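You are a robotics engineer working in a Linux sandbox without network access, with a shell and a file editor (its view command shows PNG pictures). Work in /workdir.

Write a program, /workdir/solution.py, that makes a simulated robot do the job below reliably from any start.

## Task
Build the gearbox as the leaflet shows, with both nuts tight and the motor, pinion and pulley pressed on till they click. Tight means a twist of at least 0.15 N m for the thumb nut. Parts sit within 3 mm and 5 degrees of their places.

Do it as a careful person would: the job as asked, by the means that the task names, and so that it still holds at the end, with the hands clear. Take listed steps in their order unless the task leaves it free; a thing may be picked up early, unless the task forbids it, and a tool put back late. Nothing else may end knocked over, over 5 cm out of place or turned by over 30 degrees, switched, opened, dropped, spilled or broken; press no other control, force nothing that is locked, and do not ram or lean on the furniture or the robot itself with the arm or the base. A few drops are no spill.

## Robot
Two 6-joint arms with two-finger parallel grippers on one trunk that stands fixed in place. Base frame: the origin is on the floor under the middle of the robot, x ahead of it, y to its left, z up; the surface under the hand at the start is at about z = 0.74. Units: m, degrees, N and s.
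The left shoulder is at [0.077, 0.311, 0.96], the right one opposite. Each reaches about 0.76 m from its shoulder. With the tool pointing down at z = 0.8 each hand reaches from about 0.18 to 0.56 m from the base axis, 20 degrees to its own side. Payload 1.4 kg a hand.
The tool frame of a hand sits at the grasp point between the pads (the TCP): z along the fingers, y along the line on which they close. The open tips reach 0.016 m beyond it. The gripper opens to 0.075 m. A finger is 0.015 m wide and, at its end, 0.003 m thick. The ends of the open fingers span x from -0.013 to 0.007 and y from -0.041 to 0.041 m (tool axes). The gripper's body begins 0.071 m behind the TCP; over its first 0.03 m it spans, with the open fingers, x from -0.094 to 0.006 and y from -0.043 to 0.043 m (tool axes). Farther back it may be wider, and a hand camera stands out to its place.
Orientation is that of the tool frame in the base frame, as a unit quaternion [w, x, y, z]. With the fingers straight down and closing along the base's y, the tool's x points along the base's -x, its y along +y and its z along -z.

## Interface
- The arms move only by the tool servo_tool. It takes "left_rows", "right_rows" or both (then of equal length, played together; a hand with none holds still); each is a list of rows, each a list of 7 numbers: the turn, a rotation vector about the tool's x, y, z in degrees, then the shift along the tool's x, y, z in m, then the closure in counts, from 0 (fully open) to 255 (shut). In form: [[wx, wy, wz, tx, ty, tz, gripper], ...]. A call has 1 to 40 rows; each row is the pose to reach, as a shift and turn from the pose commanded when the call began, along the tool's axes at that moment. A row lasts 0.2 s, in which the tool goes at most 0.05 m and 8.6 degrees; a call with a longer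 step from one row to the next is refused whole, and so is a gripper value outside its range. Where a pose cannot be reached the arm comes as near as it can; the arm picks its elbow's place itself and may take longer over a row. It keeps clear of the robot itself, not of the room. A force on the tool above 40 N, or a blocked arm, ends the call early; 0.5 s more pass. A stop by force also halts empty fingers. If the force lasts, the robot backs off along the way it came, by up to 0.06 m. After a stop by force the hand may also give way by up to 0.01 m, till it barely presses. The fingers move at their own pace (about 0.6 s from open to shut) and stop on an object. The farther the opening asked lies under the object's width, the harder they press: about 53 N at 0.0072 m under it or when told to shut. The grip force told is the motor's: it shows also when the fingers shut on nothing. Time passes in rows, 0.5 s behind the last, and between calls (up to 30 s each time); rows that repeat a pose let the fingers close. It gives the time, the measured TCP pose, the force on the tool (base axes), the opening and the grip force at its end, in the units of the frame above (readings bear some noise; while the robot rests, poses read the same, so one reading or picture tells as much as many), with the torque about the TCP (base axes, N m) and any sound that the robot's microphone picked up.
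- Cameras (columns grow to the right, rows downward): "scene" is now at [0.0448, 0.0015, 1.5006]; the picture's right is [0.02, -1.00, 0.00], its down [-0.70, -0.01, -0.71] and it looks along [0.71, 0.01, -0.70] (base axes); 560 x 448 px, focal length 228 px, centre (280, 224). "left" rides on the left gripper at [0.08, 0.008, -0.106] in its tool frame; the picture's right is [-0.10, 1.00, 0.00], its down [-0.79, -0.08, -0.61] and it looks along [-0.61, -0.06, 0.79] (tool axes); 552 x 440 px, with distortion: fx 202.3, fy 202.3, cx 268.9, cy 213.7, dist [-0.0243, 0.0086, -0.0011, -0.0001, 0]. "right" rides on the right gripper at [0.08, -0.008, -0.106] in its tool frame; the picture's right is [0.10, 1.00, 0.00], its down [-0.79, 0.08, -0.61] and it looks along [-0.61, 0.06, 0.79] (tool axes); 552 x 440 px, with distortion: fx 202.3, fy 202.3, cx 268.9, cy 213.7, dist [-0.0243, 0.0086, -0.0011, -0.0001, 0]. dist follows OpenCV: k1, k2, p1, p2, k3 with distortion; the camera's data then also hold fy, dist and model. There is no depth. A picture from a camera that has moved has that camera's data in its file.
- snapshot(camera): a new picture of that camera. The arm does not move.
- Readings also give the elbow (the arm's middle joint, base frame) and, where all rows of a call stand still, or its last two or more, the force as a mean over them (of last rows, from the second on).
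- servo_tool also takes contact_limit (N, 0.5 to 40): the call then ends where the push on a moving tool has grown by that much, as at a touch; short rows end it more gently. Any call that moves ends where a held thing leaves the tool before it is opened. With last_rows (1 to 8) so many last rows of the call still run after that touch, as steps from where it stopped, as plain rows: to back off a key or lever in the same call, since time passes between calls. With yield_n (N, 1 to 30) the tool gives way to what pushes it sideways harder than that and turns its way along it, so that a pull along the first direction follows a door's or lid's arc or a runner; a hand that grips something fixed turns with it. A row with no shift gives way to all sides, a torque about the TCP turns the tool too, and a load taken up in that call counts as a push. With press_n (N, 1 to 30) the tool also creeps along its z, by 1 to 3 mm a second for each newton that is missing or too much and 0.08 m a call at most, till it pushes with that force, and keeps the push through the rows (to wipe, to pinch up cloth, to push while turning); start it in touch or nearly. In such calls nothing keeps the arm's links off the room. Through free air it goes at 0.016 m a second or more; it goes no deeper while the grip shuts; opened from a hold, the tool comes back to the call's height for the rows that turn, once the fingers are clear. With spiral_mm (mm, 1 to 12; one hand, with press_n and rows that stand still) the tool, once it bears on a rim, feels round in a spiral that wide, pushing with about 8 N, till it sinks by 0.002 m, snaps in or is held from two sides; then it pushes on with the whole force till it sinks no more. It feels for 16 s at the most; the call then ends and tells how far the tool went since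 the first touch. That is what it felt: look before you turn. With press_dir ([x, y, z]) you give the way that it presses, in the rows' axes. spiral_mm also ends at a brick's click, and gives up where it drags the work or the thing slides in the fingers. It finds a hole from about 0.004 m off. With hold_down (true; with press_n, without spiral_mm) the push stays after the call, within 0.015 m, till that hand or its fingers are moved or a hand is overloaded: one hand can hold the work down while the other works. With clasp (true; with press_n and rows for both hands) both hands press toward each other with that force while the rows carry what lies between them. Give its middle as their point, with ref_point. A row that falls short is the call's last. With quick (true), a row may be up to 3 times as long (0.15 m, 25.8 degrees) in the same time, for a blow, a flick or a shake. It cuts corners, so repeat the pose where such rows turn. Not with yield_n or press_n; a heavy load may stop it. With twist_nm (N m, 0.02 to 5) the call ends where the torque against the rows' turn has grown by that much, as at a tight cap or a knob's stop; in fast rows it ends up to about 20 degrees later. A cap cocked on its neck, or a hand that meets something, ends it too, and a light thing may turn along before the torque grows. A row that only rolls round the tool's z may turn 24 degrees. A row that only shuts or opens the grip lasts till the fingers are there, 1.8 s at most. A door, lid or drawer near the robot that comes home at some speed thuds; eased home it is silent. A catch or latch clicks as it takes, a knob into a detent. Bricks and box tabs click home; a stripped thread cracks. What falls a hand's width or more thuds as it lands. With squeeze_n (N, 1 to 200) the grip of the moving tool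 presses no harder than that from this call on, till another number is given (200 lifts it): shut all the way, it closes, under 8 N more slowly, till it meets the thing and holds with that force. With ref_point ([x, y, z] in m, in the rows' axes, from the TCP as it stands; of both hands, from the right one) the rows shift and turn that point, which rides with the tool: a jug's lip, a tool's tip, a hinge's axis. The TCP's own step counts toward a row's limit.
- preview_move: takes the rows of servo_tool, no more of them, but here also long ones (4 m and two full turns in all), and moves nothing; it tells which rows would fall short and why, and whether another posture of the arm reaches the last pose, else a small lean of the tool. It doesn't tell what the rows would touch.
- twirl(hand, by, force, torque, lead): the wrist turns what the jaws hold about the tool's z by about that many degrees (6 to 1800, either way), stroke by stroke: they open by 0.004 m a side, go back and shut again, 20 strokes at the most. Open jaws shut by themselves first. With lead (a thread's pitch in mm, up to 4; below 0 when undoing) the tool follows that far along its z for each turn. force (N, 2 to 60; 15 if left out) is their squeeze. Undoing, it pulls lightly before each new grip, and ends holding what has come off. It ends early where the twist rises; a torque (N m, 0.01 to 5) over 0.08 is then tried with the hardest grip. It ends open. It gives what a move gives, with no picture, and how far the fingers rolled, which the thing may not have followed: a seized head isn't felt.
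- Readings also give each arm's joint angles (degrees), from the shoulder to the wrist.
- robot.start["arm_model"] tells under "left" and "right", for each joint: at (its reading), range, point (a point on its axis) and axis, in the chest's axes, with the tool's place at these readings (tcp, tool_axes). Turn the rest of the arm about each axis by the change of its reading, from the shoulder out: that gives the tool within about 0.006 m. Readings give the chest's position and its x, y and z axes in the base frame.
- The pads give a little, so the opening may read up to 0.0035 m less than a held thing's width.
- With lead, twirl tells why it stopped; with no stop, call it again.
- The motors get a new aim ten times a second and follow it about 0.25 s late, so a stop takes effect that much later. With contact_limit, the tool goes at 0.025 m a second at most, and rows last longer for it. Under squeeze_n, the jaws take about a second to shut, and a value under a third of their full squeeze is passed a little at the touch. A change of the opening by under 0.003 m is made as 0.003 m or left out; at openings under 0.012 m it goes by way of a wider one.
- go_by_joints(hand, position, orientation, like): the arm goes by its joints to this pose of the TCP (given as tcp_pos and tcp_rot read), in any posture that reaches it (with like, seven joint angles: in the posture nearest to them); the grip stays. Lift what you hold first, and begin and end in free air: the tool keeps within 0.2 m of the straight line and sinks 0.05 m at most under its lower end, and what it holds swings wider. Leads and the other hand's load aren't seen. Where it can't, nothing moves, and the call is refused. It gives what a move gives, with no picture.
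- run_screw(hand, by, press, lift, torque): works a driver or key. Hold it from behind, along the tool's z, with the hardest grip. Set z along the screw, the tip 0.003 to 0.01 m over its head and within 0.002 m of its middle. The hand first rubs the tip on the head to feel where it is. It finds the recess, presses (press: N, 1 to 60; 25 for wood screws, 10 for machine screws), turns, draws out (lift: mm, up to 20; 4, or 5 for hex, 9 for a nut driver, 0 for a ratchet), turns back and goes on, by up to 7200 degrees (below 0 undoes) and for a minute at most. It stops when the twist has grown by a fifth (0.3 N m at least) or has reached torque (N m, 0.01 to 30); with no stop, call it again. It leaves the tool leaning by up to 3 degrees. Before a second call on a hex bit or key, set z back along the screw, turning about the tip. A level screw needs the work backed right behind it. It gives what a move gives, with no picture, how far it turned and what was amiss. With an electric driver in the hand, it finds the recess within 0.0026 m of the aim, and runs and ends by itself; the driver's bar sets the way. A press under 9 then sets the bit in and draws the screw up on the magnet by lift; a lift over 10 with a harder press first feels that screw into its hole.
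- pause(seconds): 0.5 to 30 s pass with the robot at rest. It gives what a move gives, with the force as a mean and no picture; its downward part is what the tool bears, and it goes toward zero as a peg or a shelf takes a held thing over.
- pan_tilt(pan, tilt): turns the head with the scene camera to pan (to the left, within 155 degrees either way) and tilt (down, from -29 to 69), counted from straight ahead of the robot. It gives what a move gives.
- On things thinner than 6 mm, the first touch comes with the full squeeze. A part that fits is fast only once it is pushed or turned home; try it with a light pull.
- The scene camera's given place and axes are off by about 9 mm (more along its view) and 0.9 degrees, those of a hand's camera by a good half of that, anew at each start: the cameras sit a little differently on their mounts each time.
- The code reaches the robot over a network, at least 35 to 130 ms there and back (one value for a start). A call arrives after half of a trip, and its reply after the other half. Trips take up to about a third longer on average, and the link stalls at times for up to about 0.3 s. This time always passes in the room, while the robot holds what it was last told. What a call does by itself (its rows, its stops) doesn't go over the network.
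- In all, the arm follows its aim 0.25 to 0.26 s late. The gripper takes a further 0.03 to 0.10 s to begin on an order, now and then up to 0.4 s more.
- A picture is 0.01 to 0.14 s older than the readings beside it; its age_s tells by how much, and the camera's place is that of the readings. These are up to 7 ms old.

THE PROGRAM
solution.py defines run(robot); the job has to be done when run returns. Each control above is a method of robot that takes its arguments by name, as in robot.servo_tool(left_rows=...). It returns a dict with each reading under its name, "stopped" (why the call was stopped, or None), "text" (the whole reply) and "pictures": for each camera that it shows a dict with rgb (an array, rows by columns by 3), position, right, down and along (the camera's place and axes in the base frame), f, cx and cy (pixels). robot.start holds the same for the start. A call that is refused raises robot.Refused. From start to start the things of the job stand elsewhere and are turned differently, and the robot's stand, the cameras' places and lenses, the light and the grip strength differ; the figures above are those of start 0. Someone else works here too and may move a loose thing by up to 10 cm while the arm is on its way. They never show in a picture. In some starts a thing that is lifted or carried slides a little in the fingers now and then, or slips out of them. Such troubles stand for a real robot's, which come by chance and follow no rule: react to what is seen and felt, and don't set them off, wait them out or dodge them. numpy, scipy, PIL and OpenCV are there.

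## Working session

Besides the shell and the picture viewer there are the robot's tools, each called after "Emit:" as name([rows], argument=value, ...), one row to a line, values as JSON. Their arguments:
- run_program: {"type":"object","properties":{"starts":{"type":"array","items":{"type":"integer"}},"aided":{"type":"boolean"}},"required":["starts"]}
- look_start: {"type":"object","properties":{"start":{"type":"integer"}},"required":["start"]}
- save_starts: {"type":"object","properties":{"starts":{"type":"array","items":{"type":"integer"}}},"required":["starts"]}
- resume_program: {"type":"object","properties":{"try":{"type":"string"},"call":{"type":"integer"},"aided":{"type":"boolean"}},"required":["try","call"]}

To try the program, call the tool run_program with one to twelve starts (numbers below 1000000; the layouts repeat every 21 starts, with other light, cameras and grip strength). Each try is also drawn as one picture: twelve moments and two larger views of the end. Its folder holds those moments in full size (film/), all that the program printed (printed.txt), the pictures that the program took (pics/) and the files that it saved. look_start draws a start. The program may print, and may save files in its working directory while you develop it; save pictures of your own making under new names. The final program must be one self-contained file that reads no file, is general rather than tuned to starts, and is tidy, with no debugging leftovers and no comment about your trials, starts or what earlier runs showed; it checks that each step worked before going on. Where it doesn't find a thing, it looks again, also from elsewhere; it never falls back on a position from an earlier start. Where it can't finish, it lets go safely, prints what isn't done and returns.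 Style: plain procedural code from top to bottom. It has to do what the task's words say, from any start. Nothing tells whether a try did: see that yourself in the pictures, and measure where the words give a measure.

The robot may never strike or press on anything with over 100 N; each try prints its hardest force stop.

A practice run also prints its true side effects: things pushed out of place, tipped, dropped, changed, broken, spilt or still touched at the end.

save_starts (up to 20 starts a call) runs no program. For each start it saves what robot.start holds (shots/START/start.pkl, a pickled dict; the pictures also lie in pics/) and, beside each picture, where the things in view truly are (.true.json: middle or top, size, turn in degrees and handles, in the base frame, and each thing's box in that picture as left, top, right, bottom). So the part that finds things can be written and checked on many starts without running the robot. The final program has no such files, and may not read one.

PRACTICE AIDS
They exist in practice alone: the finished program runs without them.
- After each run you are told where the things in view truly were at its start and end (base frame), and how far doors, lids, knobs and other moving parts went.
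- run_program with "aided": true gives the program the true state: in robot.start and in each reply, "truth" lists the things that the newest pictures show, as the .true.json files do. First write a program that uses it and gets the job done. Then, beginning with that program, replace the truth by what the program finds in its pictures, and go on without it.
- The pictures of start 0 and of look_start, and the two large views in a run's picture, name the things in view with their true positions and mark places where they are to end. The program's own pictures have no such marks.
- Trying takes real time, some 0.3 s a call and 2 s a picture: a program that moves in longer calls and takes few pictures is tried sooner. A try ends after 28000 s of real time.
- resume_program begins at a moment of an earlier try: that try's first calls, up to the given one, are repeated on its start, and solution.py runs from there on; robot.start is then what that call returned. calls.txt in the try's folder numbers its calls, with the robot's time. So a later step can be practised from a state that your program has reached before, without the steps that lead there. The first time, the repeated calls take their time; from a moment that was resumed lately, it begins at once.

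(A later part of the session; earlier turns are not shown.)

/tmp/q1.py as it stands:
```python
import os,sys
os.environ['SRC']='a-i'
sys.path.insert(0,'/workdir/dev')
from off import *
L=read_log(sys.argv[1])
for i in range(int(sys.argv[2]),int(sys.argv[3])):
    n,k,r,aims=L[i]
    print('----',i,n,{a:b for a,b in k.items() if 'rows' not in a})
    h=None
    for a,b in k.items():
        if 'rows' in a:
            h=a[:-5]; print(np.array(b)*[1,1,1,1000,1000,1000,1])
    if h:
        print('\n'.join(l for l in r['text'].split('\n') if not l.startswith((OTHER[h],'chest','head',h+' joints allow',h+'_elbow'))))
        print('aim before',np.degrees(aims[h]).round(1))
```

```bash
cd /workdir && sed -n 27,69p runs/015_start32/dev.txt | cut -c1-250; python3 /tmp/q1.py 015_start32 40 43 2>&1 | cut -c1-300;  python3 /tmp/q1.py 015_start32 53 56 2>&1 | cut -c1-300; python3 /tmp/q1.py 015_start32 61 65 2>&1 | cut -c1-300
```

```text
[21 60 209] ===== motor left tilt 26 -0.0 -90 True
[22 73 237]    watch (array([-142.7 ,  -42.33,   38.62]), np.float64(-35.0))
[25 77 254]    refit ('left',) motor 0.62 92 [ 0.8 93. ] [-0.45 -0.46  0.  ]
[27 81 262]    refit ('left',) motor 0.68 107 [  0.74 107.  ] [-0.18 -1.03  0.  ]
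[27 81 262]    settle [-1.27 -1.18  0.66] [ 0.    0.18 -0.09]
[27 81 262] pick [-95.17 164.7   -0.  ] off [ 1.22  1.18 -0.66]
[28 84 271] gap 13.899999999999999 60.4
[30 90 304]    watch (array([-142.7 ,  -42.33,   38.62]), np.float64(-35.0))
[32 90 311]    held [[0.87, 56.0], [0.83, 33.0]] [-1.66  1.46 16.27] tilt [ 0.3  -0.32] yaw -90.1 in hand [10.14 -0.1  28.83] 26.0 err [0.39 0.28 0.27] tilt 1 yaw -90.0
[32 90 311]    settle [ 1.66 -1.46  0.73] [-0.32 -0.3  -0.04]
[33 93 319]    settle [0.28 0.16 0.93] [-0.14  0.03 -0.04]
[34 95 324]    down [ 2.3  -1.15 14.21] F [-0.3, 0.9, 2.0] M [-0.02, 0.05, -0.04] lead [ 0.16  0.93  0.03 -0.05  0.15 -0.01] gap 13.9 60.5
[35 98 362]    wiggle [-0.53  1.32  2.58] F [5.9, -2.7, 0.3] M [-0.02, 0.02, -0.02] lead [ 0.   -0.08  0.48  1.07  0.43  0.23] gap 13.9 60.5
[36 99 375]    seat [-0.    1.56  1.52] F [-8.1, 1.5, 1.5] M [-0.02, -0.07, 0.02] lead [ 0.08  0.82  1.04 -0.39  0.4   0.31] gap 13.9 60.2
[38 105 449]    press 9 [-0.63  2.59  0.15] F [-5.4, 2.5, 7.3] M [-0.01, -0.03, 0.04] lead [0.13 2.9  2.11 0.4  1.5  0.25] gap 13.9 59.8
[39 106 462]    press 14 [-1.    2.81 -1.73] F [-1.5, 0.3, 13.2] M [0.03, 0.05, 0.04] lead [0.04 4.76 2.6  1.53 2.21 0.26] gap 13.9 60.0
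[40 107 474]    press 19 [-1.79  2.61 -2.9 ] F [1.8, -0.8, 17.6] M [0.03, 0.0, -0.07] lead [0.02 6.92 2.61 2.95 3.24 0.2 ] gap 13.9 60.3
[41 108 485]    press 24 [-3.58  3.83 -5.25] F [-0.7, -0.5, 23.3] M [-0.02, -0.05, -0.01] lead [0.05 8.11 4.33 2.77 4.13 0.15] gap 13.9 59.9
[42 110 499]    press 31 [ -6.89   5.23 -11.39] F [1.3, -0.1, 28.7] M [-0.11, -0.12, -0.07] lead [0.05 9.87 5.87 3.34 5.42 0.11] gap 13.9 60.0
[43 110 515] STOP stopped in row 3 (left hand): the arm was blocked (hand on something outside); the commanded pose is now the measured one []
[43 111 515]    press 38 [-1.12  0.11  0.53] F [-8.4, 2.1, 2.1] M [-0.02, -0.01, 0.0] lead [0. 0. 0. 0. 0. 0.] gap 13.9 60.1
[44 112 527]    watch (array([-142.7 ,  -42.33,   38.62]), np.float64(-35.0))
[48 117 603]    refit ('left', 'right') motor 0.59 33 [ 0.79 28.  ] [ 0.7   0.08 -0.98]
[48 117 603]    held [[0.93, 14.0], [0.64, 14.0]] [-0.08 -0.18  0.7 ] tilt [ 0.17 -0.64] yaw -90.5 in hand [10.3  -0.08 28.58] 26.1 err [-0.13 -0.4  -0.3 ] tilt 1 yaw -91.0
[49 123 648]    wiggle [0.56 1.12 0.02] F [-0.8, 0.2, 6.4] M [-0.04, -0.05, -0.02] lead [-0.09  0.59  1.71 -0.5   0.12  0.11] gap 13.9 60.3
[51 129 720]    press 9 [-0.22  2.09 -1.44] F [-6.6, 1.5, 9.8] M [-0.02, -0.02, -0.04] lead [-0.09  3.04  1.51  1.22  0.99 -0.07] gap 13.9 60.5
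[52 130 731]    press 14 [-0.56  1.93 -2.33] F [2.8, -0.9, 16.0] M [-0.03, 0.08, -0.03] lead [-0.14  4.74  2.53  1.89  1.94 -0.1 ] gap 13.9 59.7
[53 131 742]    press 19 [-2.14  2.41 -3.62] F [0.6, 0.1, 20.2] M [0.0, -0.01, -0.07] lead [-0.16  6.45  3.45  2.37  2.89 -0.04] gap 13.9 60.0
[54 132 755]    press 24 [-4.15  4.   -6.2 ] F [0.0, -0.5, 24.7] M [0.01, 0.03, -0.02] lead [-0.08  8.32  3.75  3.27  3.84  0.03] gap 13.9 59.9
[55 132 772] STOP stopped in row 3 (left hand): the arm was blocked (hand on something outside); the commanded pose is now the measured one []
[55 134 772]    press 31 [ 0.28 -0.65  0.34] F [0.7, -0.2, 4.1] M [0.01, 0.06, 0.03] lead [0. 0. 0. 0. 0. 0.] gap 13.9 59.7
[56 134 787] STOP stopped in row 3 (left hand): the arm was blocked (hand on something outside); the commanded pose is now the measured one []
[56 135 787]    press 38 [ 0.06 -0.59  0.09] F [-7.9, 1.7, 2.8] M [0.02, -0.09, -0.03] lead [0. 0. 0. 0. 0. 0.] gap 13.9 60.4
[57 136 799]    watch (array([-142.7 ,  -42.33,   38.62]), np.float64(-35.0))
[61 142 870]    held [[0.79, 22.0], [0.72, 14.0]] [-0.15 -0.32  0.88] tilt [0.23 0.61] yaw -90.4 in hand [10.5  -0.07 28.6 ] 25.5 err [-0.22 -0.16  0.88] tilt 1 yaw -90.0
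[62 147 910]    wiggle [-0.4  -0.04  0.19] F [-5.1, 0.7, 5.2] M [-0.08, -0.06, 0.02] lead [-0.08  0.51  1.81 -0.69  0.52  0.24] gap 13.9 59.9
[64 152 975] HEARD snap
[64 153 975]    press 9 [-0.28  1.28 -0.5 ] F [2.5, -2.1, 11.6] M [-0.15, 0.02, -0.03] lead [-0.04  2.57  2.61  0.23  1.27  0.23] gap 13.9 60.3
[65 154 988]    watch (array([-142.7 ,  -42.33,   38.62]), np.float64(-35.0))
[69 159 1065]    refit ('left', 'right') motor 0.68 36 [ 0.81 27.  ] [ 0.91  0.19 -1.38]
[69 159 1065]    held [[0.92, 14.0], [0.69, 13.0]] [-0.11 -0.16  0.93] tilt [ 0.46 -0.21] yaw -90.4 in hand [10.54 -0.05 28.55] 25.3 err [-0.14 -0.25  0.93] tilt 1 yaw -90.0
[73 165 1093] LEFT motor 1 [-0.15 -0.15  0.32] [0.14 0.28] fast True err [-0.28 -0.1   0.32] tilt 0 yaw -90.0
[73 165 1095]    plan value 23.5
---- 40 servo_tool {'quick': False}
[[  2.67   2.09  -1.24  14.23 -10.64  16.04 255.  ]
 [  2.67   2.09  -1.24  14.23 -10.64  16.04 255.  ]]
clock: 108.4
left_tcp_pos: [0.5419, 0.0935, 0.7982]
left_tcp_rot: [0.154, 0.693, 0.685, -0.163]
left_ft_force: [-0.7, -0.5, 23.3]
left_moment: [-0.02, -0.05, -0.01]
left_finger_gap: 0.0139
left_finger_force: 59.9
left_joint angles: [19.7, 62.6, 0.0, 50.6, 58.4, 65.4, -69.1]
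aim before [ 19.8  68.9  54.   60.4  68.5 -68.9]
---- 41 servo_tool {'quick': True}
[[ -1.07  -0.83   0.48  -5.45   3.97  -6.69 255.  ]
 [  3.77   2.93  -1.64  19.3  -14.85  22.27 255.  ]
 [  3.77   2.93  -1.64  19.3  -14.85  22.27 255.  ]]
clock: 109.6
left_tcp_pos: [0.5391, 0.0947, 0.792]
left_tcp_rot: [0.146, 0.692, 0.687, -0.166]
left_ft_force: [1.3, -0.1, 28.7]
left_moment: [-0.11, -0.12, -0.07]
left_finger_gap: 0.0139
left_finger_force: 60.0
left_joint angles: [19.7, 63.4, 0.0, 50.4, 58.8, 65.5, -69.1]
aim before [ 19.8  70.7  55.   61.1  69.5 -68.9]
---- 42 servo_tool {'quick': True}
[[ -4.85  -3.76   2.11 -23.67  16.16 -31.34 255.  ]
 [  3.81   2.95  -1.52  18.48 -14.45  22.34 255.  ]
 [  3.81   2.95  -1.52  18.48 -14.45  22.34 255.  ]]
clock: 111.1
left_tcp_pos: [0.544, 0.0906, 0.8039]
left_tcp_rot: [0.166, 0.693, 0.682, -0.166]
left_ft_force: [-8.4, 2.1, 2.1]
left_moment: [-0.02, -0.01, 0.0]
left_finger_gap: 0.0139
left_finger_force: 60.1
left_joint angles: [19.7, 61.8, 0.0, 51.0, 57.7, 64.5, -69.1]
stops so far: 1
stopped in row 3 (left hand): the arm was blocked (hand on something outside); the commanded pose is now the measured one
aim before [ 19.8  73.2  56.3  62.1  70.9 -68.9]
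---- 53 servo_tool {'quick': False}
[[  2.67   2.1   -1.24  14.23 -10.66  15.99 255.  ]
 [  2.67   2.1   -1.24  14.23 -10.66  15.99 255.  ]]
clock: 132.5
left_tcp_pos: [0.5408, 0.0945, 0.7972]
left_tcp_rot: [0.153, 0.692, 0.687, -0.161]
left_ft_force: [0.0, -0.5, 24.7]
left_moment: [0.01, 0.03, -0.02]
left_finger_gap: 0.0139
left_finger_force: 59.9
left_joint angles: [19.7, 62.2, 0.0, 51.5, 57.8, 65.7, -68.8]
stops so far: 1
aim before [ 19.7  68.6  54.5  60.3  68.5 -68.8]
---- 54 servo_tool {'quick': True}
[[ -1.07  -0.84   0.49  -5.52   3.96  -6.67 255.  ]
 [  3.77   2.96  -1.64  19.33 -14.86  22.2  255.  ]
 [  3.77   2.96  -1.64  19.33 -14.86  22.2  255.  ]]
clock: 134.0
left_tcp_pos: [0.5448, 0.0906, 0.8037]
left_tcp_rot: [0.166, 0.691, 0.684, -0.164]
left_ft_force: [0.7, -0.2, 4.1]
left_moment: [0.01, 0.06, 0.03]
left_finger_gap: 0.0139
left_finger_force: 59.7
left_joint angles: [19.7, 61.6, 0.0, 51.3, 57.1, 64.7, -68.7]
stops so far: 2
stopped in row 3 (left hand): the arm was blocked (hand on something outside); the commanded pose is now the measured one
aim before [ 19.7  70.5  55.4  61.   69.5 -68.8]
---- 55 servo_tool {'quick': True}
[[  11.45    9.17   -5.89   67.6   -55.36   59.68  255.  ]
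 [  20.17   15.85   -9.56  114.01 -104.6    91.56  255.  ]
 [  20.17   15.85   -9.56  114.01 -104.6    91.56  255.  ]]
clock: 135.4
left_tcp_pos: [0.5445, 0.0909, 0.8034]
left_tcp_rot: [0.17, 0.692, 0.682, -0.165]
left_ft_force: [-7.9, 1.7, 2.8]
left_moment: [0.02, -0.09, -0.03]
left_finger_gap: 0.0139
left_finger_force: 60.4
left_joint angles: [19.6, 61.2, 0.0, 52.3, 56.5, 64.4, -69.0]
stops so far: 3
stopped in row 3 (left hand): the arm was blocked (hand on something outside); the commanded pose is now the measured one
aim before [ 19.7  61.8  51.2  57.3  64.7 -68.7]
---- 61 servo_tool {}
[[  1.33   1.76  -0.71   8.16  -4.87   9.17 255.  ]
 [  1.1    1.76  -1.15   8.93  -5.43   8.76 255.  ]
 [  1.33   1.75  -0.71   8.92  -6.41   8.75 255.  ]
 [  1.56   1.75  -0.26   8.14  -6.86   9.13 255.  ]
 [  1.33   1.76  -0.71   7.38  -6.38   9.53 255.  ]
 [  1.1    1.76  -1.15   7.4   -5.4    9.55 255.  ]
 [  1.33   1.76  -0.71   8.16  -4.87   9.17 255.  ]
 [  1.56   1.75  -0.26   8.92  -5.36   8.77 255.  ]
 [  1.33   1.75  -0.71   8.92  -6.41   8.75 255.  ]
 [  1.1    1.76  -1.15   8.15  -6.93   9.13 255.  ]
 [  1.33   1.76  -0.71   7.38  -6.38   9.53 255.  ]
 [  1.56   1.75  -0.26   7.38  -5.33   9.55 255.  ]
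 [  1.33   1.76  -0.71   8.15  -5.88   9.15 255.  ]]
clock: 146.6
left_tcp_pos: [0.5446, 0.0906, 0.8032]
left_tcp_rot: [0.157, 0.694, 0.684, -0.16]
left_ft_force: [-5.1, 0.7, 5.2]
left_moment: [-0.08, -0.06, 0.02]
left_finger_gap: 0.0139
left_finger_force: 59.9
left_joint angles: [20.0, 62.9, 0.0, 48.7, 59.4, 65.6, -68.9]
stops so far: 3
aim before [ 19.6  62.1  50.9  57.7  64.9 -68.8]
---- 62 servo_tool {}
[[  -0.54   -0.2     0.64  -15.88    4.27  -12.37    0.  ]
 [  -1.43   -0.31    1.47  -26.13   11.57  -22.09    0.  ]
 [  -1.4    -0.31    1.44  -38.43   11.53  -34.73    0.  ]
 [  -1.36   -0.32    1.41  -54.84   11.18  -51.65    0.  ]
 [  -1.19   -0.23    1.    -74.38    7.51  -65.98    0.  ]
 [  -1.72    0.07    0.17  -88.33    2.59  -77.51    0.  ]
 [  -2.32    0.73   -1.93  -91.25  -10.15  -74.47    0.  ]
 [  -3.8     1.42   -4.15  -97.71  -21.58  -72.4     0.  ]
 [  -5.47    2.16   -6.67 -102.65  -34.59  -67.65    0.  ]
 [  -7.15    2.86   -9.19 -107.52  -47.58  -62.91    0.  ]
 [  -8.96    3.73  -12.   -113.11  -61.83  -57.6     0.  ]
 [ -11.09    4.83  -15.39 -119.88  -78.92  -51.13    0.  ]
 [ -13.74    6.19  -19.66 -128.31 -100.22  -42.99    0.  ]
 [ -16.77    7.61  -24.56 -137.64 -124.29  -33.81    0.  ]
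 [ -20.      9.02  -29.8  -147.36 -149.61  -24.2     0.  ]
 [ -22.77   11.37  -35.43 -154.19 -178.07  -15.34    0.  ]
 [ -25.93   13.3   -40.72 -162.63 -204.05   -6.55    0.  ]
 [ -29.32   12.73  -44.87 -183.16 -219.42   -0.17    0.  ]
 [ -31.5    15.08  -48.32 -182.85 -236.63   12.54    0.  ]
 [ -32.75   15.45  -49.87 -184.31 -245.04   17.3     0.  ]
 [ -33.16   15.95  -50.41 -181.75 -248.9    19.75    0.  ]
 [ -33.16   15.56  -50.39 -178.99 -248.82   22.96    0.  ]]
clock: 151.8
right_tcp_pos: [0.3847, -0.3041, 0.9133]
right_tcp_rot: [0.227, -0.212, 0.95, 0.033]
right_ft_force: [2.5, 0.5, 1.1]
right_moment: [0.0, 0.07, -0.01]
right_finger_gap: 0.0749
right_finger_force: 0.1
right_joint angles: [-2.7, -0.1, 0.0, 121.2, 34.3, 79.7, -25.5]
stops so far: 3
aim before [ 50.3  44.5  89.4  41.2 132.7  83.2]
---- 63 servo_tool {'quick': False}
[[  2.89   2.22  -1.51  16.61 -12.48  17.35 255.  ]
 [  2.89   2.22  -1.51  16.61 -12.48  17.35 255.  ]]
clock: 152.8
left_tcp_pos: [0.5447, 0.0918, 0.8025]
left_tcp_rot: [0.156, 0.694, 0.685, -0.158]
left_ft_force: [2.5, -2.1, 11.6]
left_moment: [-0.15, 0.02, -0.03]
left_finger_gap: 0.0139
left_finger_force: 60.3
left_joint angles: [19.9, 62.7, 0.0, 49.4, 58.8, 65.8, -68.8]
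heard: snap
stops so far: 3
aim before [ 19.9  63.3  50.9  58.4  66.1 -68.6]
---- 64 servo_tool {}
[[ -4.3   -3.3    2.26 -24.21  16.24 -28.23 255.  ]
 [ -4.3   -3.3    2.26 -24.21  16.24 -28.23 255.  ]]
clock: 153.9
left_tcp_pos: [0.5448, 0.0899, 0.804]
left_tcp_rot: [0.156, 0.694, 0.684, -0.161]
left_ft_force: [-8.2, 2.5, 2.3]
left_moment: [-0.23, -0.19, -0.02]
left_finger_gap: 0.0139
left_finger_force: 59.8
left_joint angles: [20.0, 63.1, 0.0, 48.2, 59.7, 65.6, -68.8]
stops so far: 3
aim before [ 19.9  65.3  51.9  59.2  67.1 -68.6]
```

```bash
cd /workdir && cat src/a_shapes.py
```

```text
"""Builds the gearbox of the leaflet.

Lengths are in millimetres. The bench frame sits on the middle of the green board, x away
from the robot, y to its left, z up. One Kalman filter holds the poses of the board, the
plate, the parts and the cameras, and the errors of the joints; every picture corrects it by
fitting the edges of the known shapes.
"""
from contextlib import suppress
from itertools import product

import cv2
import numpy as np
from scipy.spatial import ConvexHull
from scipy.spatial.distance import cdist
from scipy.spatial.transform import Rotation

HANDS = ("left", "right")
SIDE = {"left": 1, "right": -1}
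OTHER = {"left": "right", "right": "left"}
ARM_FRAMES = [*HANDS, *((hand, side) for hand in HANDS for side in (-1, 1))]
UP = np.array([0.0, 0.0, 1.0])


# ---------------------------------------------------------------- poses and shapes

def turn(vector):
    return cv2.Rodrigues(np.asarray(vector, float))[0]


def turn_vector(rotation):
    return Rotation.from_matrix(rotation[:3, :3]).as_rotvec()


def pose(place=(0, 0, 0), rotation=np.eye(3)):
    matrix = np.eye(4)
    matrix[:3, :3], matrix[:3, 3] = rotation, place
    return matrix


def yawed(degrees):
    return pose(rotation=turn(UP * np.radians(degrees)))


def heading_of(place):
    return np.degrees(np.arctan2(-place[0, 1], place[1, 1]))


def tipping_of(place):
    return np.degrees(np.arccos(np.clip(place[2, 2], -1, 1)))


def inverse(matrix):
    return pose(-matrix[:3, 3] @ matrix[:3, :3], matrix[:3, :3].T)


def difference(place, other):
    return np.r_[place[:3, 3] - other[:3, 3], turn_vector(place @ inverse(other))]


def carried(matrix, points):
    return np.asarray(points, float) @ matrix[:3, :3].T + matrix[:3, 3]


def cross_matrix(vector):
    x, y, z = vector
    return np.array([[0, -z, y], [z, 0, -x], [-y, x, 0]])


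def unit(vectors):
    return vectors / (np.linalg.norm(vectors, axis=-1, keepdims=True) + 1e-12)


def solid(corners, stuff, edges="tbs", rough=1.0):
    """A convex solid; edges names those that pictures show well: top, bottom, sides."""
    corners = np.array(corners, float)
    hull = ConvexHull(corners)
    planes, face = np.unique(hull.equations.round(5), axis=0, return_inverse=True)
    low, high = corners.min(0), corners.max(0)
    lines, ribs = [], []
    for i, (triangle, neighbours) in enumerate(zip(hull.simplices, hull.neighbors)):
        for k, j in enumerate(neighbours):
            a, b = triangle[k - 1], triangle[k - 2]
            heights = corners[[a, b], 2]
            kind = "t" if heights.min() == high[2] else "b" if heights.max() == low[2] else "s"
            if face[i] < face[j]:
                ribs.append(corners[[a, b]])
                if kind in edges:
                    lines.append((a, b, face[i], face[j], "tbs".index(kind)))
    middle = (low + high) / 2
    radius = np.linalg.norm(corners - middle, axis=1).max()
    step = max(1.5, radius / 12)
    ribs = np.vstack([np.linspace(a, b, int(np.linalg.norm(b - a) / step) + 2) for a, b in ribs])
    ribs = ribs[np.unique((ribs / step).round(), axis=0, return_index=True)[1]]
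    return dict(corners=corners, ribs=ribs, planes=planes, lines=np.array(lines, int).reshape(-1, 5),
                stuff=stuff, rough=rough, middle=middle, half=(high - low) / 2, radius=radius)


def prism(outline, low, high, *looks):
    return solid([(x, y, z) for x, y in outline for z in (low, high)], *looks)


def box(x, y, half_x, half_y, *rest):
    return prism([(x + i * half_x, y + j * half_y) for i in (-1, 1) for j in (-1, 1)], *rest)


def circle(radius, count=24):
    angles = (np.arange(count) + 0.5) * 2 * np.pi / count
    return radius * np.c_[np.cos(angles), np.sin(angles)]


def rod(y, radius, *rest):
    return prism(circle(radius * 1.006) + (0, y), *rest)


def double_gear(radius, stuff):
    return [rod(0, radius, 9, 14, stuff, "tbs", 1.6), rod(0, 6.6, 0, 9, stuff, "bs", 1.6)]


# The lowest corner and the middle of a pad, in tool axes.
TIP = np.array([6.7, 0, 16])
PAD = np.array([1.2, 0, 11])


def finger(side):
    """Tip and root of a finger in tool axes, with the pad at y = 0."""
    tip = [(6.7, 0, 16), (6.7, 2.85, 16), (-4.3, 0, 16), (-4.3, 2.6, 16)]
    waist = [(6.9, 0, -6), (6.9, 6.6, -6), (-24.5, 0, -6), (-24.5, 6.6, -6)]
    root = [(7, 0, -66), (7, 22, -47), (7, 22, -66), (-51, 0, -35), (-51, 9, -35),
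            (-94, 0, -51), (-94, 10, -51), (-94, 0, -66), (-94, 10, -66)]
    return [solid(np.multiply(tip + waist, (1, side, 1)), "finger", "ts"),
            solid(np.multiply(waist + root, (1, side, 1)), "hand", "")]


def palm(side):
    camera = pose((80, 8 * side, -106), turn((0, -0.66, 0)))
    return [box(-44, 0, 50, 52, -101, -62, "hand", ""),
            prism(circle(34, 12) + (-43, 0), -215, -101, "hand", ""),
            solid(carried(camera, box(0, 0, 15, 15, -28, 0, "")["corners"]), "lens", ""),
            box(35, 4 * side, 45, 10, -128, -106, "lens", "")]


def board():
    solids = [box(0, 0, 145, 300, -25, 0, "board", "t"),
              prism(circle(4.1) + (-35, 165), 0, 8, "wood", ""),
              box(-132, 231, 7.5, 57, 0, 0.2, "label", "")]
    for i in (-1, 1):
        solids.append(box(100, 2.5 + i * 60, 14.75, 3, 0, 10, "wood"))
        for j in (-1, 1):
            solids.append(box(-5 + i * 39.5, 2.5 + j * 104.5, 3.4, 10.9, 0, 6, "wood"))
            solids.append(box(-5 + i * 28.6, 2.5 + j * 111.9, 7.5, 3.4, 0, 6, "wood"))
    return solids


PILLAR, POCKET, AXLE_1, AXLE_2, AXLE_3, AXLE_4 = 92.5, 62.5, 38.5, 12.5, -15.5, -45.5


def plate():
    return [box(0, 0, 34.7, 107.1, 0, 8, "metal", "t"),
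            box(0, POCKET, 10.4, 12.9, 8, 21, "black"),
            box(27.3, POCKET, 3.1, 7.9, 8, 16, "terminal"),
            rod(PILLAR, 3, 8, 64, "steel", "s"), rod(-PILLAR, 3, 8, 64, "steel", "s"),
            rod(AXLE_1, 2, 8, 42, "steel", "s"), rod(AXLE_2, 2, 8, 34, "steel", "s"),
            rod(AXLE_3, 2, 11, 26, "steel", "s"), rod(AXLE_4, 2, 12, 33, "steel", "s"),
            rod(AXLE_3, 5.9, 8, 11, "brass"), rod(AXLE_4, 5.9, 8, 12, "brass")]


def part_shapes():
    """Each part stands upright on its own origin."""
    can = np.clip(circle(10, 32), (-10, -7.5), (10, 7.5))
    sleeve = [rod(0, 7, 0, 40, "black")]
    nut = [rod(0, 11.8, 4, 14, "black"), rod(0, 7.5, 0, 4, "black", "bs")]
    holes = [rod(y, radius, 4.9, 5.05, "hole", "t")
             for y, radius in ((PILLAR, 3.6), (-PILLAR, 3.6), (AXLE_4, 6))]
    return {
        "motor": [prism(can, 0, 23.5, "mirror", "bs"), prism(can, 23.5, 24, "chrome", "t"),
                  rod(0, 1, 24, 34, "steel", "s")],
        "pinion": [rod(0, 6.6, 0, 10, "orange", "tbs", 1.6)],
        "long spacer": [rod(0, 6, 0, 19, "brass")],
        "short spacer": [rod(0, 6, 0, 11, "grey")],
        "red gear": [rod(0, 24.5, 0, 5, "red", "tbs", 1.6), rod(0, 5.4, 5, 41, "red", "ts"),
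                     rod(0, 3, 41, 50, "red", "ts")],
        "blue gear": double_gear(22.5, "blue"),
        "yellow gear": double_gear(20.3, "yellow"),
        "white gear": double_gear(18.3, "white"),
        "first sleeve": sleeve,
        "second sleeve": sleeve,
        "bridge": [box(0, 0, 11, 104.4, 0, 5, "metal", "t"), *holes],
        "first nut": nut,
        "second nut": nut,
        "pulley": [rod(0, 17.8, 9, 12, "teal", "t"), rod(0, 15, 3, 9, "teal", ""),
                   rod(0, 17.8, 0, 3, "teal", "b")],
    }


SHAPES = part_shapes()

# width: between the pads; low: the fingertips' height on the part; y, seat: its place on the
# plate; entry: the height at which it meets its pin. The order is the leaflet's.
PARTS = {
    "motor": dict(width=15, low=16, y=POCKET, seat=8, entry=21),
    "pinion": dict(width=12.5, low=2.5, y=POCKET, seat=35, entry=42),
    "long spacer": dict(width=12, low=9, y=AXLE_1, seat=8, entry=44),
    "short spacer": dict(width=12, low=3, y=AXLE_2, seat=8, entry=36),
    "red gear": dict(width=11, low=25, y=AXLE_4, seat=12, entry=35),
    "blue gear": dict(width=45, low=6.5, y=AXLE_3, seat=11, entry=28),
    "yellow gear": dict(width=41, low=6.5, y=AXLE_2, seat=19, entry=36),
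    "white gear": dict(width=37, low=6.5, y=AXLE_1, seat=27, entry=44),
    "first sleeve": dict(width=14, low=24, y=PILLAR, seat=8, entry=64),
    "second sleeve": dict(width=14, low=24, y=-PILLAR, seat=8, entry=64),
    "bridge": dict(width=22, low=-3, y=0, seat=48, entry=64),
    "first nut": dict(width=24, low=5, y=PILLAR, seat=53, entry=64),
    "second nut": dict(width=24, low=5, y=-PILLAR, seat=53, entry=64),
    "pulley": dict(width=36, low=2, y=AXLE_4, seat=54, entry=62),
}
PRESSED = ("motor", "pinion", "pulley")
NUTS = ("first nut", "second nut")
PITCH = 1.0

# The degrees by which each part may lie tipped over, and the parts whose two ends are alike.
RESTS = dict.fromkeys(PARTS, (0, 90))
RESTS.update({"red gear": (0, 115.5), "blue gear": (0, 30, 90, 180), "yellow gear": (0, 33, 90, 180),
              "white gear": (0, 38, 90, 180), "bridge": (0,),
              "first nut": (0, 90, 180), "second nut": (0, 90, 180)})
EITHER_WAY = ("pinion", "long spacer", "short spacer", "first sleeve", "second sleeve", "pulley")


def corners_of(name):
    return np.vstack([shape["corners"] for shape in SHAPES[name]])


def height_of(name):
    return corners_of(name)[:, 2].max()


def middle_of(name, place):
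    return carried(place, (0, 0, height_of(name) / 2))


def steady_angle(name):
    """The tipping from which a part is sure to fall back on its foot."""
    corners, shapes = corners_of(name), SHAPES[name]
    centre = np.average([s["middle"][2] for s in shapes], weights=[s["half"].prod() for s in shapes])
    return 0.6 * np.degrees(np.arctan2(corners[corners[:, 2] == 0, 1].max(), centre))


def resting(name, rotation):
    """A part's pose when it is turned so, with its middle over the origin and touching the ground."""
    x, y, _ = middle_of(name, pose(rotation=rotation))
    return pose((-x, -y, -(corners_of(name) @ rotation[2]).min()), rotation)
```

```bash
cd /workdir && for r in runs/014_* runs/015_*; do echo "$r $(grep -a "=====\|press [0-9]\|HEARD\|STOP" $r/dev.txt | awk '/=====/{p=($5=="motor"||$5=="pinion"||$5=="pulley"); if(p) printf "| %s: ", $5} /press [0-9]/{printf "%s ", $5} /HEARD/{if(p) printf "* "} /STOP/{if(p) printf "S "}')"; done
```

```text
runs/014_start14 | motor: 9 14 19 * 24 | pinion: * 
runs/014_start17 | motor: 9 14 19 24 * 31 S | pinion: * 9 | pulley: 9 14 19 24 * 31 
runs/014_start22 | motor: 9 14 19 24 * 31 | pinion: 9 * 14 | pulley: 9 14 19 * 24 
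runs/014_start24 | motor: 9 14 19 * 24 | pinion: * 9 | pulley: 9 14 19 24 * 31 
runs/014_start27 | motor: 9 14 * 19 | pinion: 9 14 * 19 | pulley: 9 S 14 S 19 S 24 S 31 S 38 S S 9 S 14 S 19 S 24 S 31 S 38 S S S 9 S 14 S 19 S 24 S 31 S 38 | pulley: S | pulley: S | pulley: S S S | pulley: S S | pulley: S S S | pulley: S | pulley: S S | pulley: S | pulley: S S | pulley: S S S | pulley: S S S S S S 
runs/014_start31 | motor: 9 * 14 | pinion: 9 * 14 | pulley: 9 14 19 24 * S 31 
runs/015_start21 | motor: 9 14 * 19 | pinion: * 9 | pulley: 9 * 14 
runs/015_start23 | motor: * | pinion: 9 * 14 | pulley: 9 14 * 19 
runs/015_start25 | motor: * | pinion: * 9 | pulley: 9 14 19 * 24 
runs/015_start26 | motor: 9 14 * 19 | pinion: 9 * 14 
runs/015_start28 | motor: 9 14 19 24 * 31 | pinion: 9 14 * 19 | pulley: 9 14 19 * 24 
runs/015_start29 | motor: 9 14 19 24 * 31 | pinion: 9 * 14 | pulley: 9 14 19 24 * 31 
runs/015_start30 | motor: 9 14 * 19 | pinion: 9 * 14 | pulley: 9 14 19 * 24 
runs/015_start32 | motor: 9 14 19 24 31 S 38 9 14 19 24 S 31 S 38 * 9 | pinion: 9 * 14 | pulley: 9 14 19 24 * 31 
runs/015_start33 | motor: 9 14 19 * 24 | pinion: 9 * 14 | pulley: 9 14 * 19 
runs/015_start34 | motor: 9 14 19 24 * 31 | pinion: 9 14 * 19 | pulley: 9 14 19 24 * 31 * | pulley: | pulley: | pulley: | pulley: | pulley: | pulley: | pulley: | pulley: | pulley: | pulley: | pulley: 
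runs/015_start35 | motor: 9 * 14 | pinion: 9 * 14 | pulley: 9 14 * 19 
runs/015_start48 | motor: 9 14 19 * 24 | pinion: * 9 | pulley: 9 14 19 24 * 31 
```

```bash
cd /workdir && grep -a -n "white gear" runs/015_start26/dev.txt | head -8 | cut -c1-200; awk '/===== white gear/{c++} c>=1&&c<=2' runs/015_start26/dev.txt | head -50 | cut -c1-220; cat dev/s10.py; cat dev/st.py
```

```text
9:[15 23 85]    seek white gear [('0.60', 0, [-3.0, 246.0, 7.0])]
116:[113 229 1120]       unseen left [('white gear', 0.32, 19.0)]
161:[163 314 1508]       unseen left [('white gear', 0.22, 63.0)]
215:[210 389 1935] ===== white gear left tilt 48 -20.000000000000004 -70 True
219:[216 400 1962]    refit ('left',) white gear 0.50 119 [  0.53 118.  ] [1.3  0.82 0.  ]
228:[220 405 1977]       unseen left [('white gear', 0.28, 131.0), ('bridge', 0.29, 85.0)]
229:[220 405 1977]    refit ('left',) white gear 0.28 131 [  0.23 131.  ] [-0.02  7.09  0.  ]
230:[220 405 1977] FAILURE the white gear is not where it was 
[210 389 1935] ===== white gear left tilt 48 -20.000000000000004 -70 True
[211 396 1948]    watch (array([-94.79, -67.48,  57.29]), np.float64(-35.0))
[214 398 1957]       fit left 0.02 0.61 2.5 []
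[214 398 1957]    look failed left 0.02
[216 400 1962]    refit ('left',) white gear 0.50 119 [  0.53 118.  ] [1.3  0.82 0.  ]
[218 403 1970]       fit left 0.02 0.61 1.3 []
[218 403 1970]    look failed left 0.02
[220 405 1975]       fit left 0.02 0.61 1.3 []
[220 405 1975]       fit left 0.5 0.64 1.2 []
[220 405 1976]       fit left 0.5 0.65 1.2 []
[220 405 1976]       fit left 0.5 0.65 1.2 []
[220 405 1976]       fit left 0.5 0.61 0.9 []
[220 405 1977]       fit left 0.5 0.64 1.2 []
[220 405 1977]       unseen left [('white gear', 0.28, 131.0), ('bridge', 0.29, 85.0)]
[220 405 1977]    refit ('left',) white gear 0.28 131 [  0.23 131.  ] [-0.02  7.09  0.  ]
[220 405 1977] FAILURE the white gear is not where it was 
[226 420 2012]       unseen left [('motor', 0.12, 16.0)]
[228 424 2026]    seek white gear [('0.47', 0, [-2.0, 246.0, 7.0]), ('0.39', 38, [0.0, 246.0, 10.0]), ('0.34', 90, [-6.0, 244.0, 18.0]), ('0.34', 90, [-9.0, 236.0, 18.0]), ('0.47', 180, [-3.0, 246.0, 16.0])]
[234 445 2072]    seek white gear [('0.59', 0, [-2.0, 246.0, 7.0]), ('0.41', 38, [-2.0, 244.0, 10.0]), ('0.22', 90, [-6.0, 247.0, 18.0]), ('0.20', 90, [-10.0, 253.0, 18.0]), ('0.58', 180, [-3.0, 246.0, 16.0])]
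[234 445 2072]    try white gear 0.59 0.71 tip 0 yaw -0 [ -3.51 245.4    7.  ] err [-0.51  0.4  -0.  ] tilt 0 yaw -90.0
[234 445 2073]    try white gear 0.58 0.56 tip 180 yaw -180 [ -3.58 245.5   16.19] err [-0.58  0.5   9.19] tilt 0 yaw -90.0
[234 445 2073] inspect white gear 7 True [ -3.51 245.4    7.  ] tip 0 yaw -0 err [-0.51  0.4  -0.  ] tilt 0 yaw -90.0
[234 445 2075]    plan value 23.0
[234 445 2075] ===== white gear left tilt 48 -20.000000000000004 -70 True
[235 455 2092]    watch (array([-94.8 , -67.47,  57.26]), np.float64(-35.0))
[238 459 2104]    refit ('left',) white gear 0.53 119 [  0.58 116.  ] [ 1.81 -0.37  0.  ]
[240 462 2111]       fit left 0.02 0.61 2.1 []
[240 462 2111]    look failed left 0.02
[242 464 2115]       unseen left [('white gear', 0.32, 130.0), ('bridge', 0.3, 86.0)]
[242 464 2116]    refit ('left',) white gear 0.32 130 [  0.34 129.  ] [ 0.83 -0.04  0.  ]
[242 464 2116] FAILURE the white gear is not where it was 
[250 481 2156]    seek white gear [('0.47', 0, [-2.0, 245.0, 7.0]), ('0.38', 38, [-2.0, 246.0, 10.0]), ('0.34', 90, [-10.0, 237.0, 18.0]), ('0.35', 90, [-5.0, 245.0, 18.0]), ('0.47', 180, [-4.0, 246.0, 16.0])]
[256 502 2201]    seek white gear [('0.58', 0, [-3.0, 246.0, 7.0]), ('0.44', 38, [-2.0, 246.0, 10.0]), ('0.22', 90, [-5.0, 248.0, 18.0]), ('0.20', 90, [-13.0, 253.0, 18.0]), ('0.57', 180, [-3.0, 245.0, 16.0])]
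[256 502 2202]    try white gear 0.58 0.64 tip 0 yaw -0 [ -2.99 245.78   7.  ] err [ 0.01  0.78 -0.  ] tilt 0 yaw -90.0
[256 502 2203]    try white gear 0.57 0.55 tip 179 yaw 178 [ -3.11 245.86  16.55] err [-0.11  0.86  9.55] tilt 0 yaw -90.0
[256 502 2204]    try white gear 0.44 0.27 tip 38 yaw -112 [ -1.43 245.93   9.8 ] err [1.57 0.93 2.8 ] tilt 0 yaw -90.0
[256 502 2204] inspect white gear 7 True [ -2.99 245.78   7.  ] tip 0 yaw -0 err [ 0.01  0.78 -0.  ] tilt 0 yaw -90.0
[256 502 2207]    plan value 23.1
from st import *
import sys
run=sys.argv[1];ims=[]
for a in sys.argv[4:]:
    idx,crop=a.split(':');i,ar=load(run,'look',int(idx)-1);h=ar[0];v=look(h)
    print(i+1,h,v['sound'],[(n,'%.2f/%d'%agreement([v],n)) for n in ('board','plate',(h,-1),(h,1),*[n for n in PARTS if frames[n]['parent'] in HANDS])])
    ims.append(draw(v,v['edges'],int(sys.argv[3]),eval(crop)))
save(ims,int(sys.argv[2]))
# loads a kept state into the current src
import os;os.environ.setdefault('SRC','a-i')
from off import *
import off
exec(open('/workdir/dev/common.py').read().split('def note_status')[0])
off.truth=truth;off.lean_of=lean_of;off.note=lambda *a:print('  ',*a);off.note_misses=lambda *a:0
_C={}
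def load(run,kind,index):
    if run not in _C: _C.clear();_C[run]=pickle.load(open(f'/workdir/runs/{run}/states.pkl','rb'))+(read_log(run),)
    ST,PIC,L=_C[run]
    n,i,a,fr,cov,ar,pa=next(s for s in ST if s[0]==kind and s[1]>=index)
    frames.clear();frames.update({x:dict(y,solids=list(y['solids'])) for x,y in fr.items()});belief['covariance']=cov.copy()
    import copy;arms.clear();arms.update(copy.deepcopy(ar))
    for k in PARTS: PARTS[k].update(tried=pa[k]['tried'],fast=pa[k]['fast'])
    job['reply']=L[i-1][2];job['i']=i
    def tp(c):
        j=next(j for j in range(job['i'],len(L)) if L[j][0]=='snapshot' and L[j][1]['camera']==c);r=L[j][2];job['i']=j+1
        for h in HANDS: read_arm(h,next(L[m][2] for m in range(j,-1,-1) if L[m][0]!='snapshot'))
        job['truth']=r.get('truth',[])
        return dict(r['pictures'][c],rgb=np.array(Image.open(PIC[j]).convert('RGB')))
    off.take_picture=tp;off.call=lambda *a,**k:0
    return i,a
```

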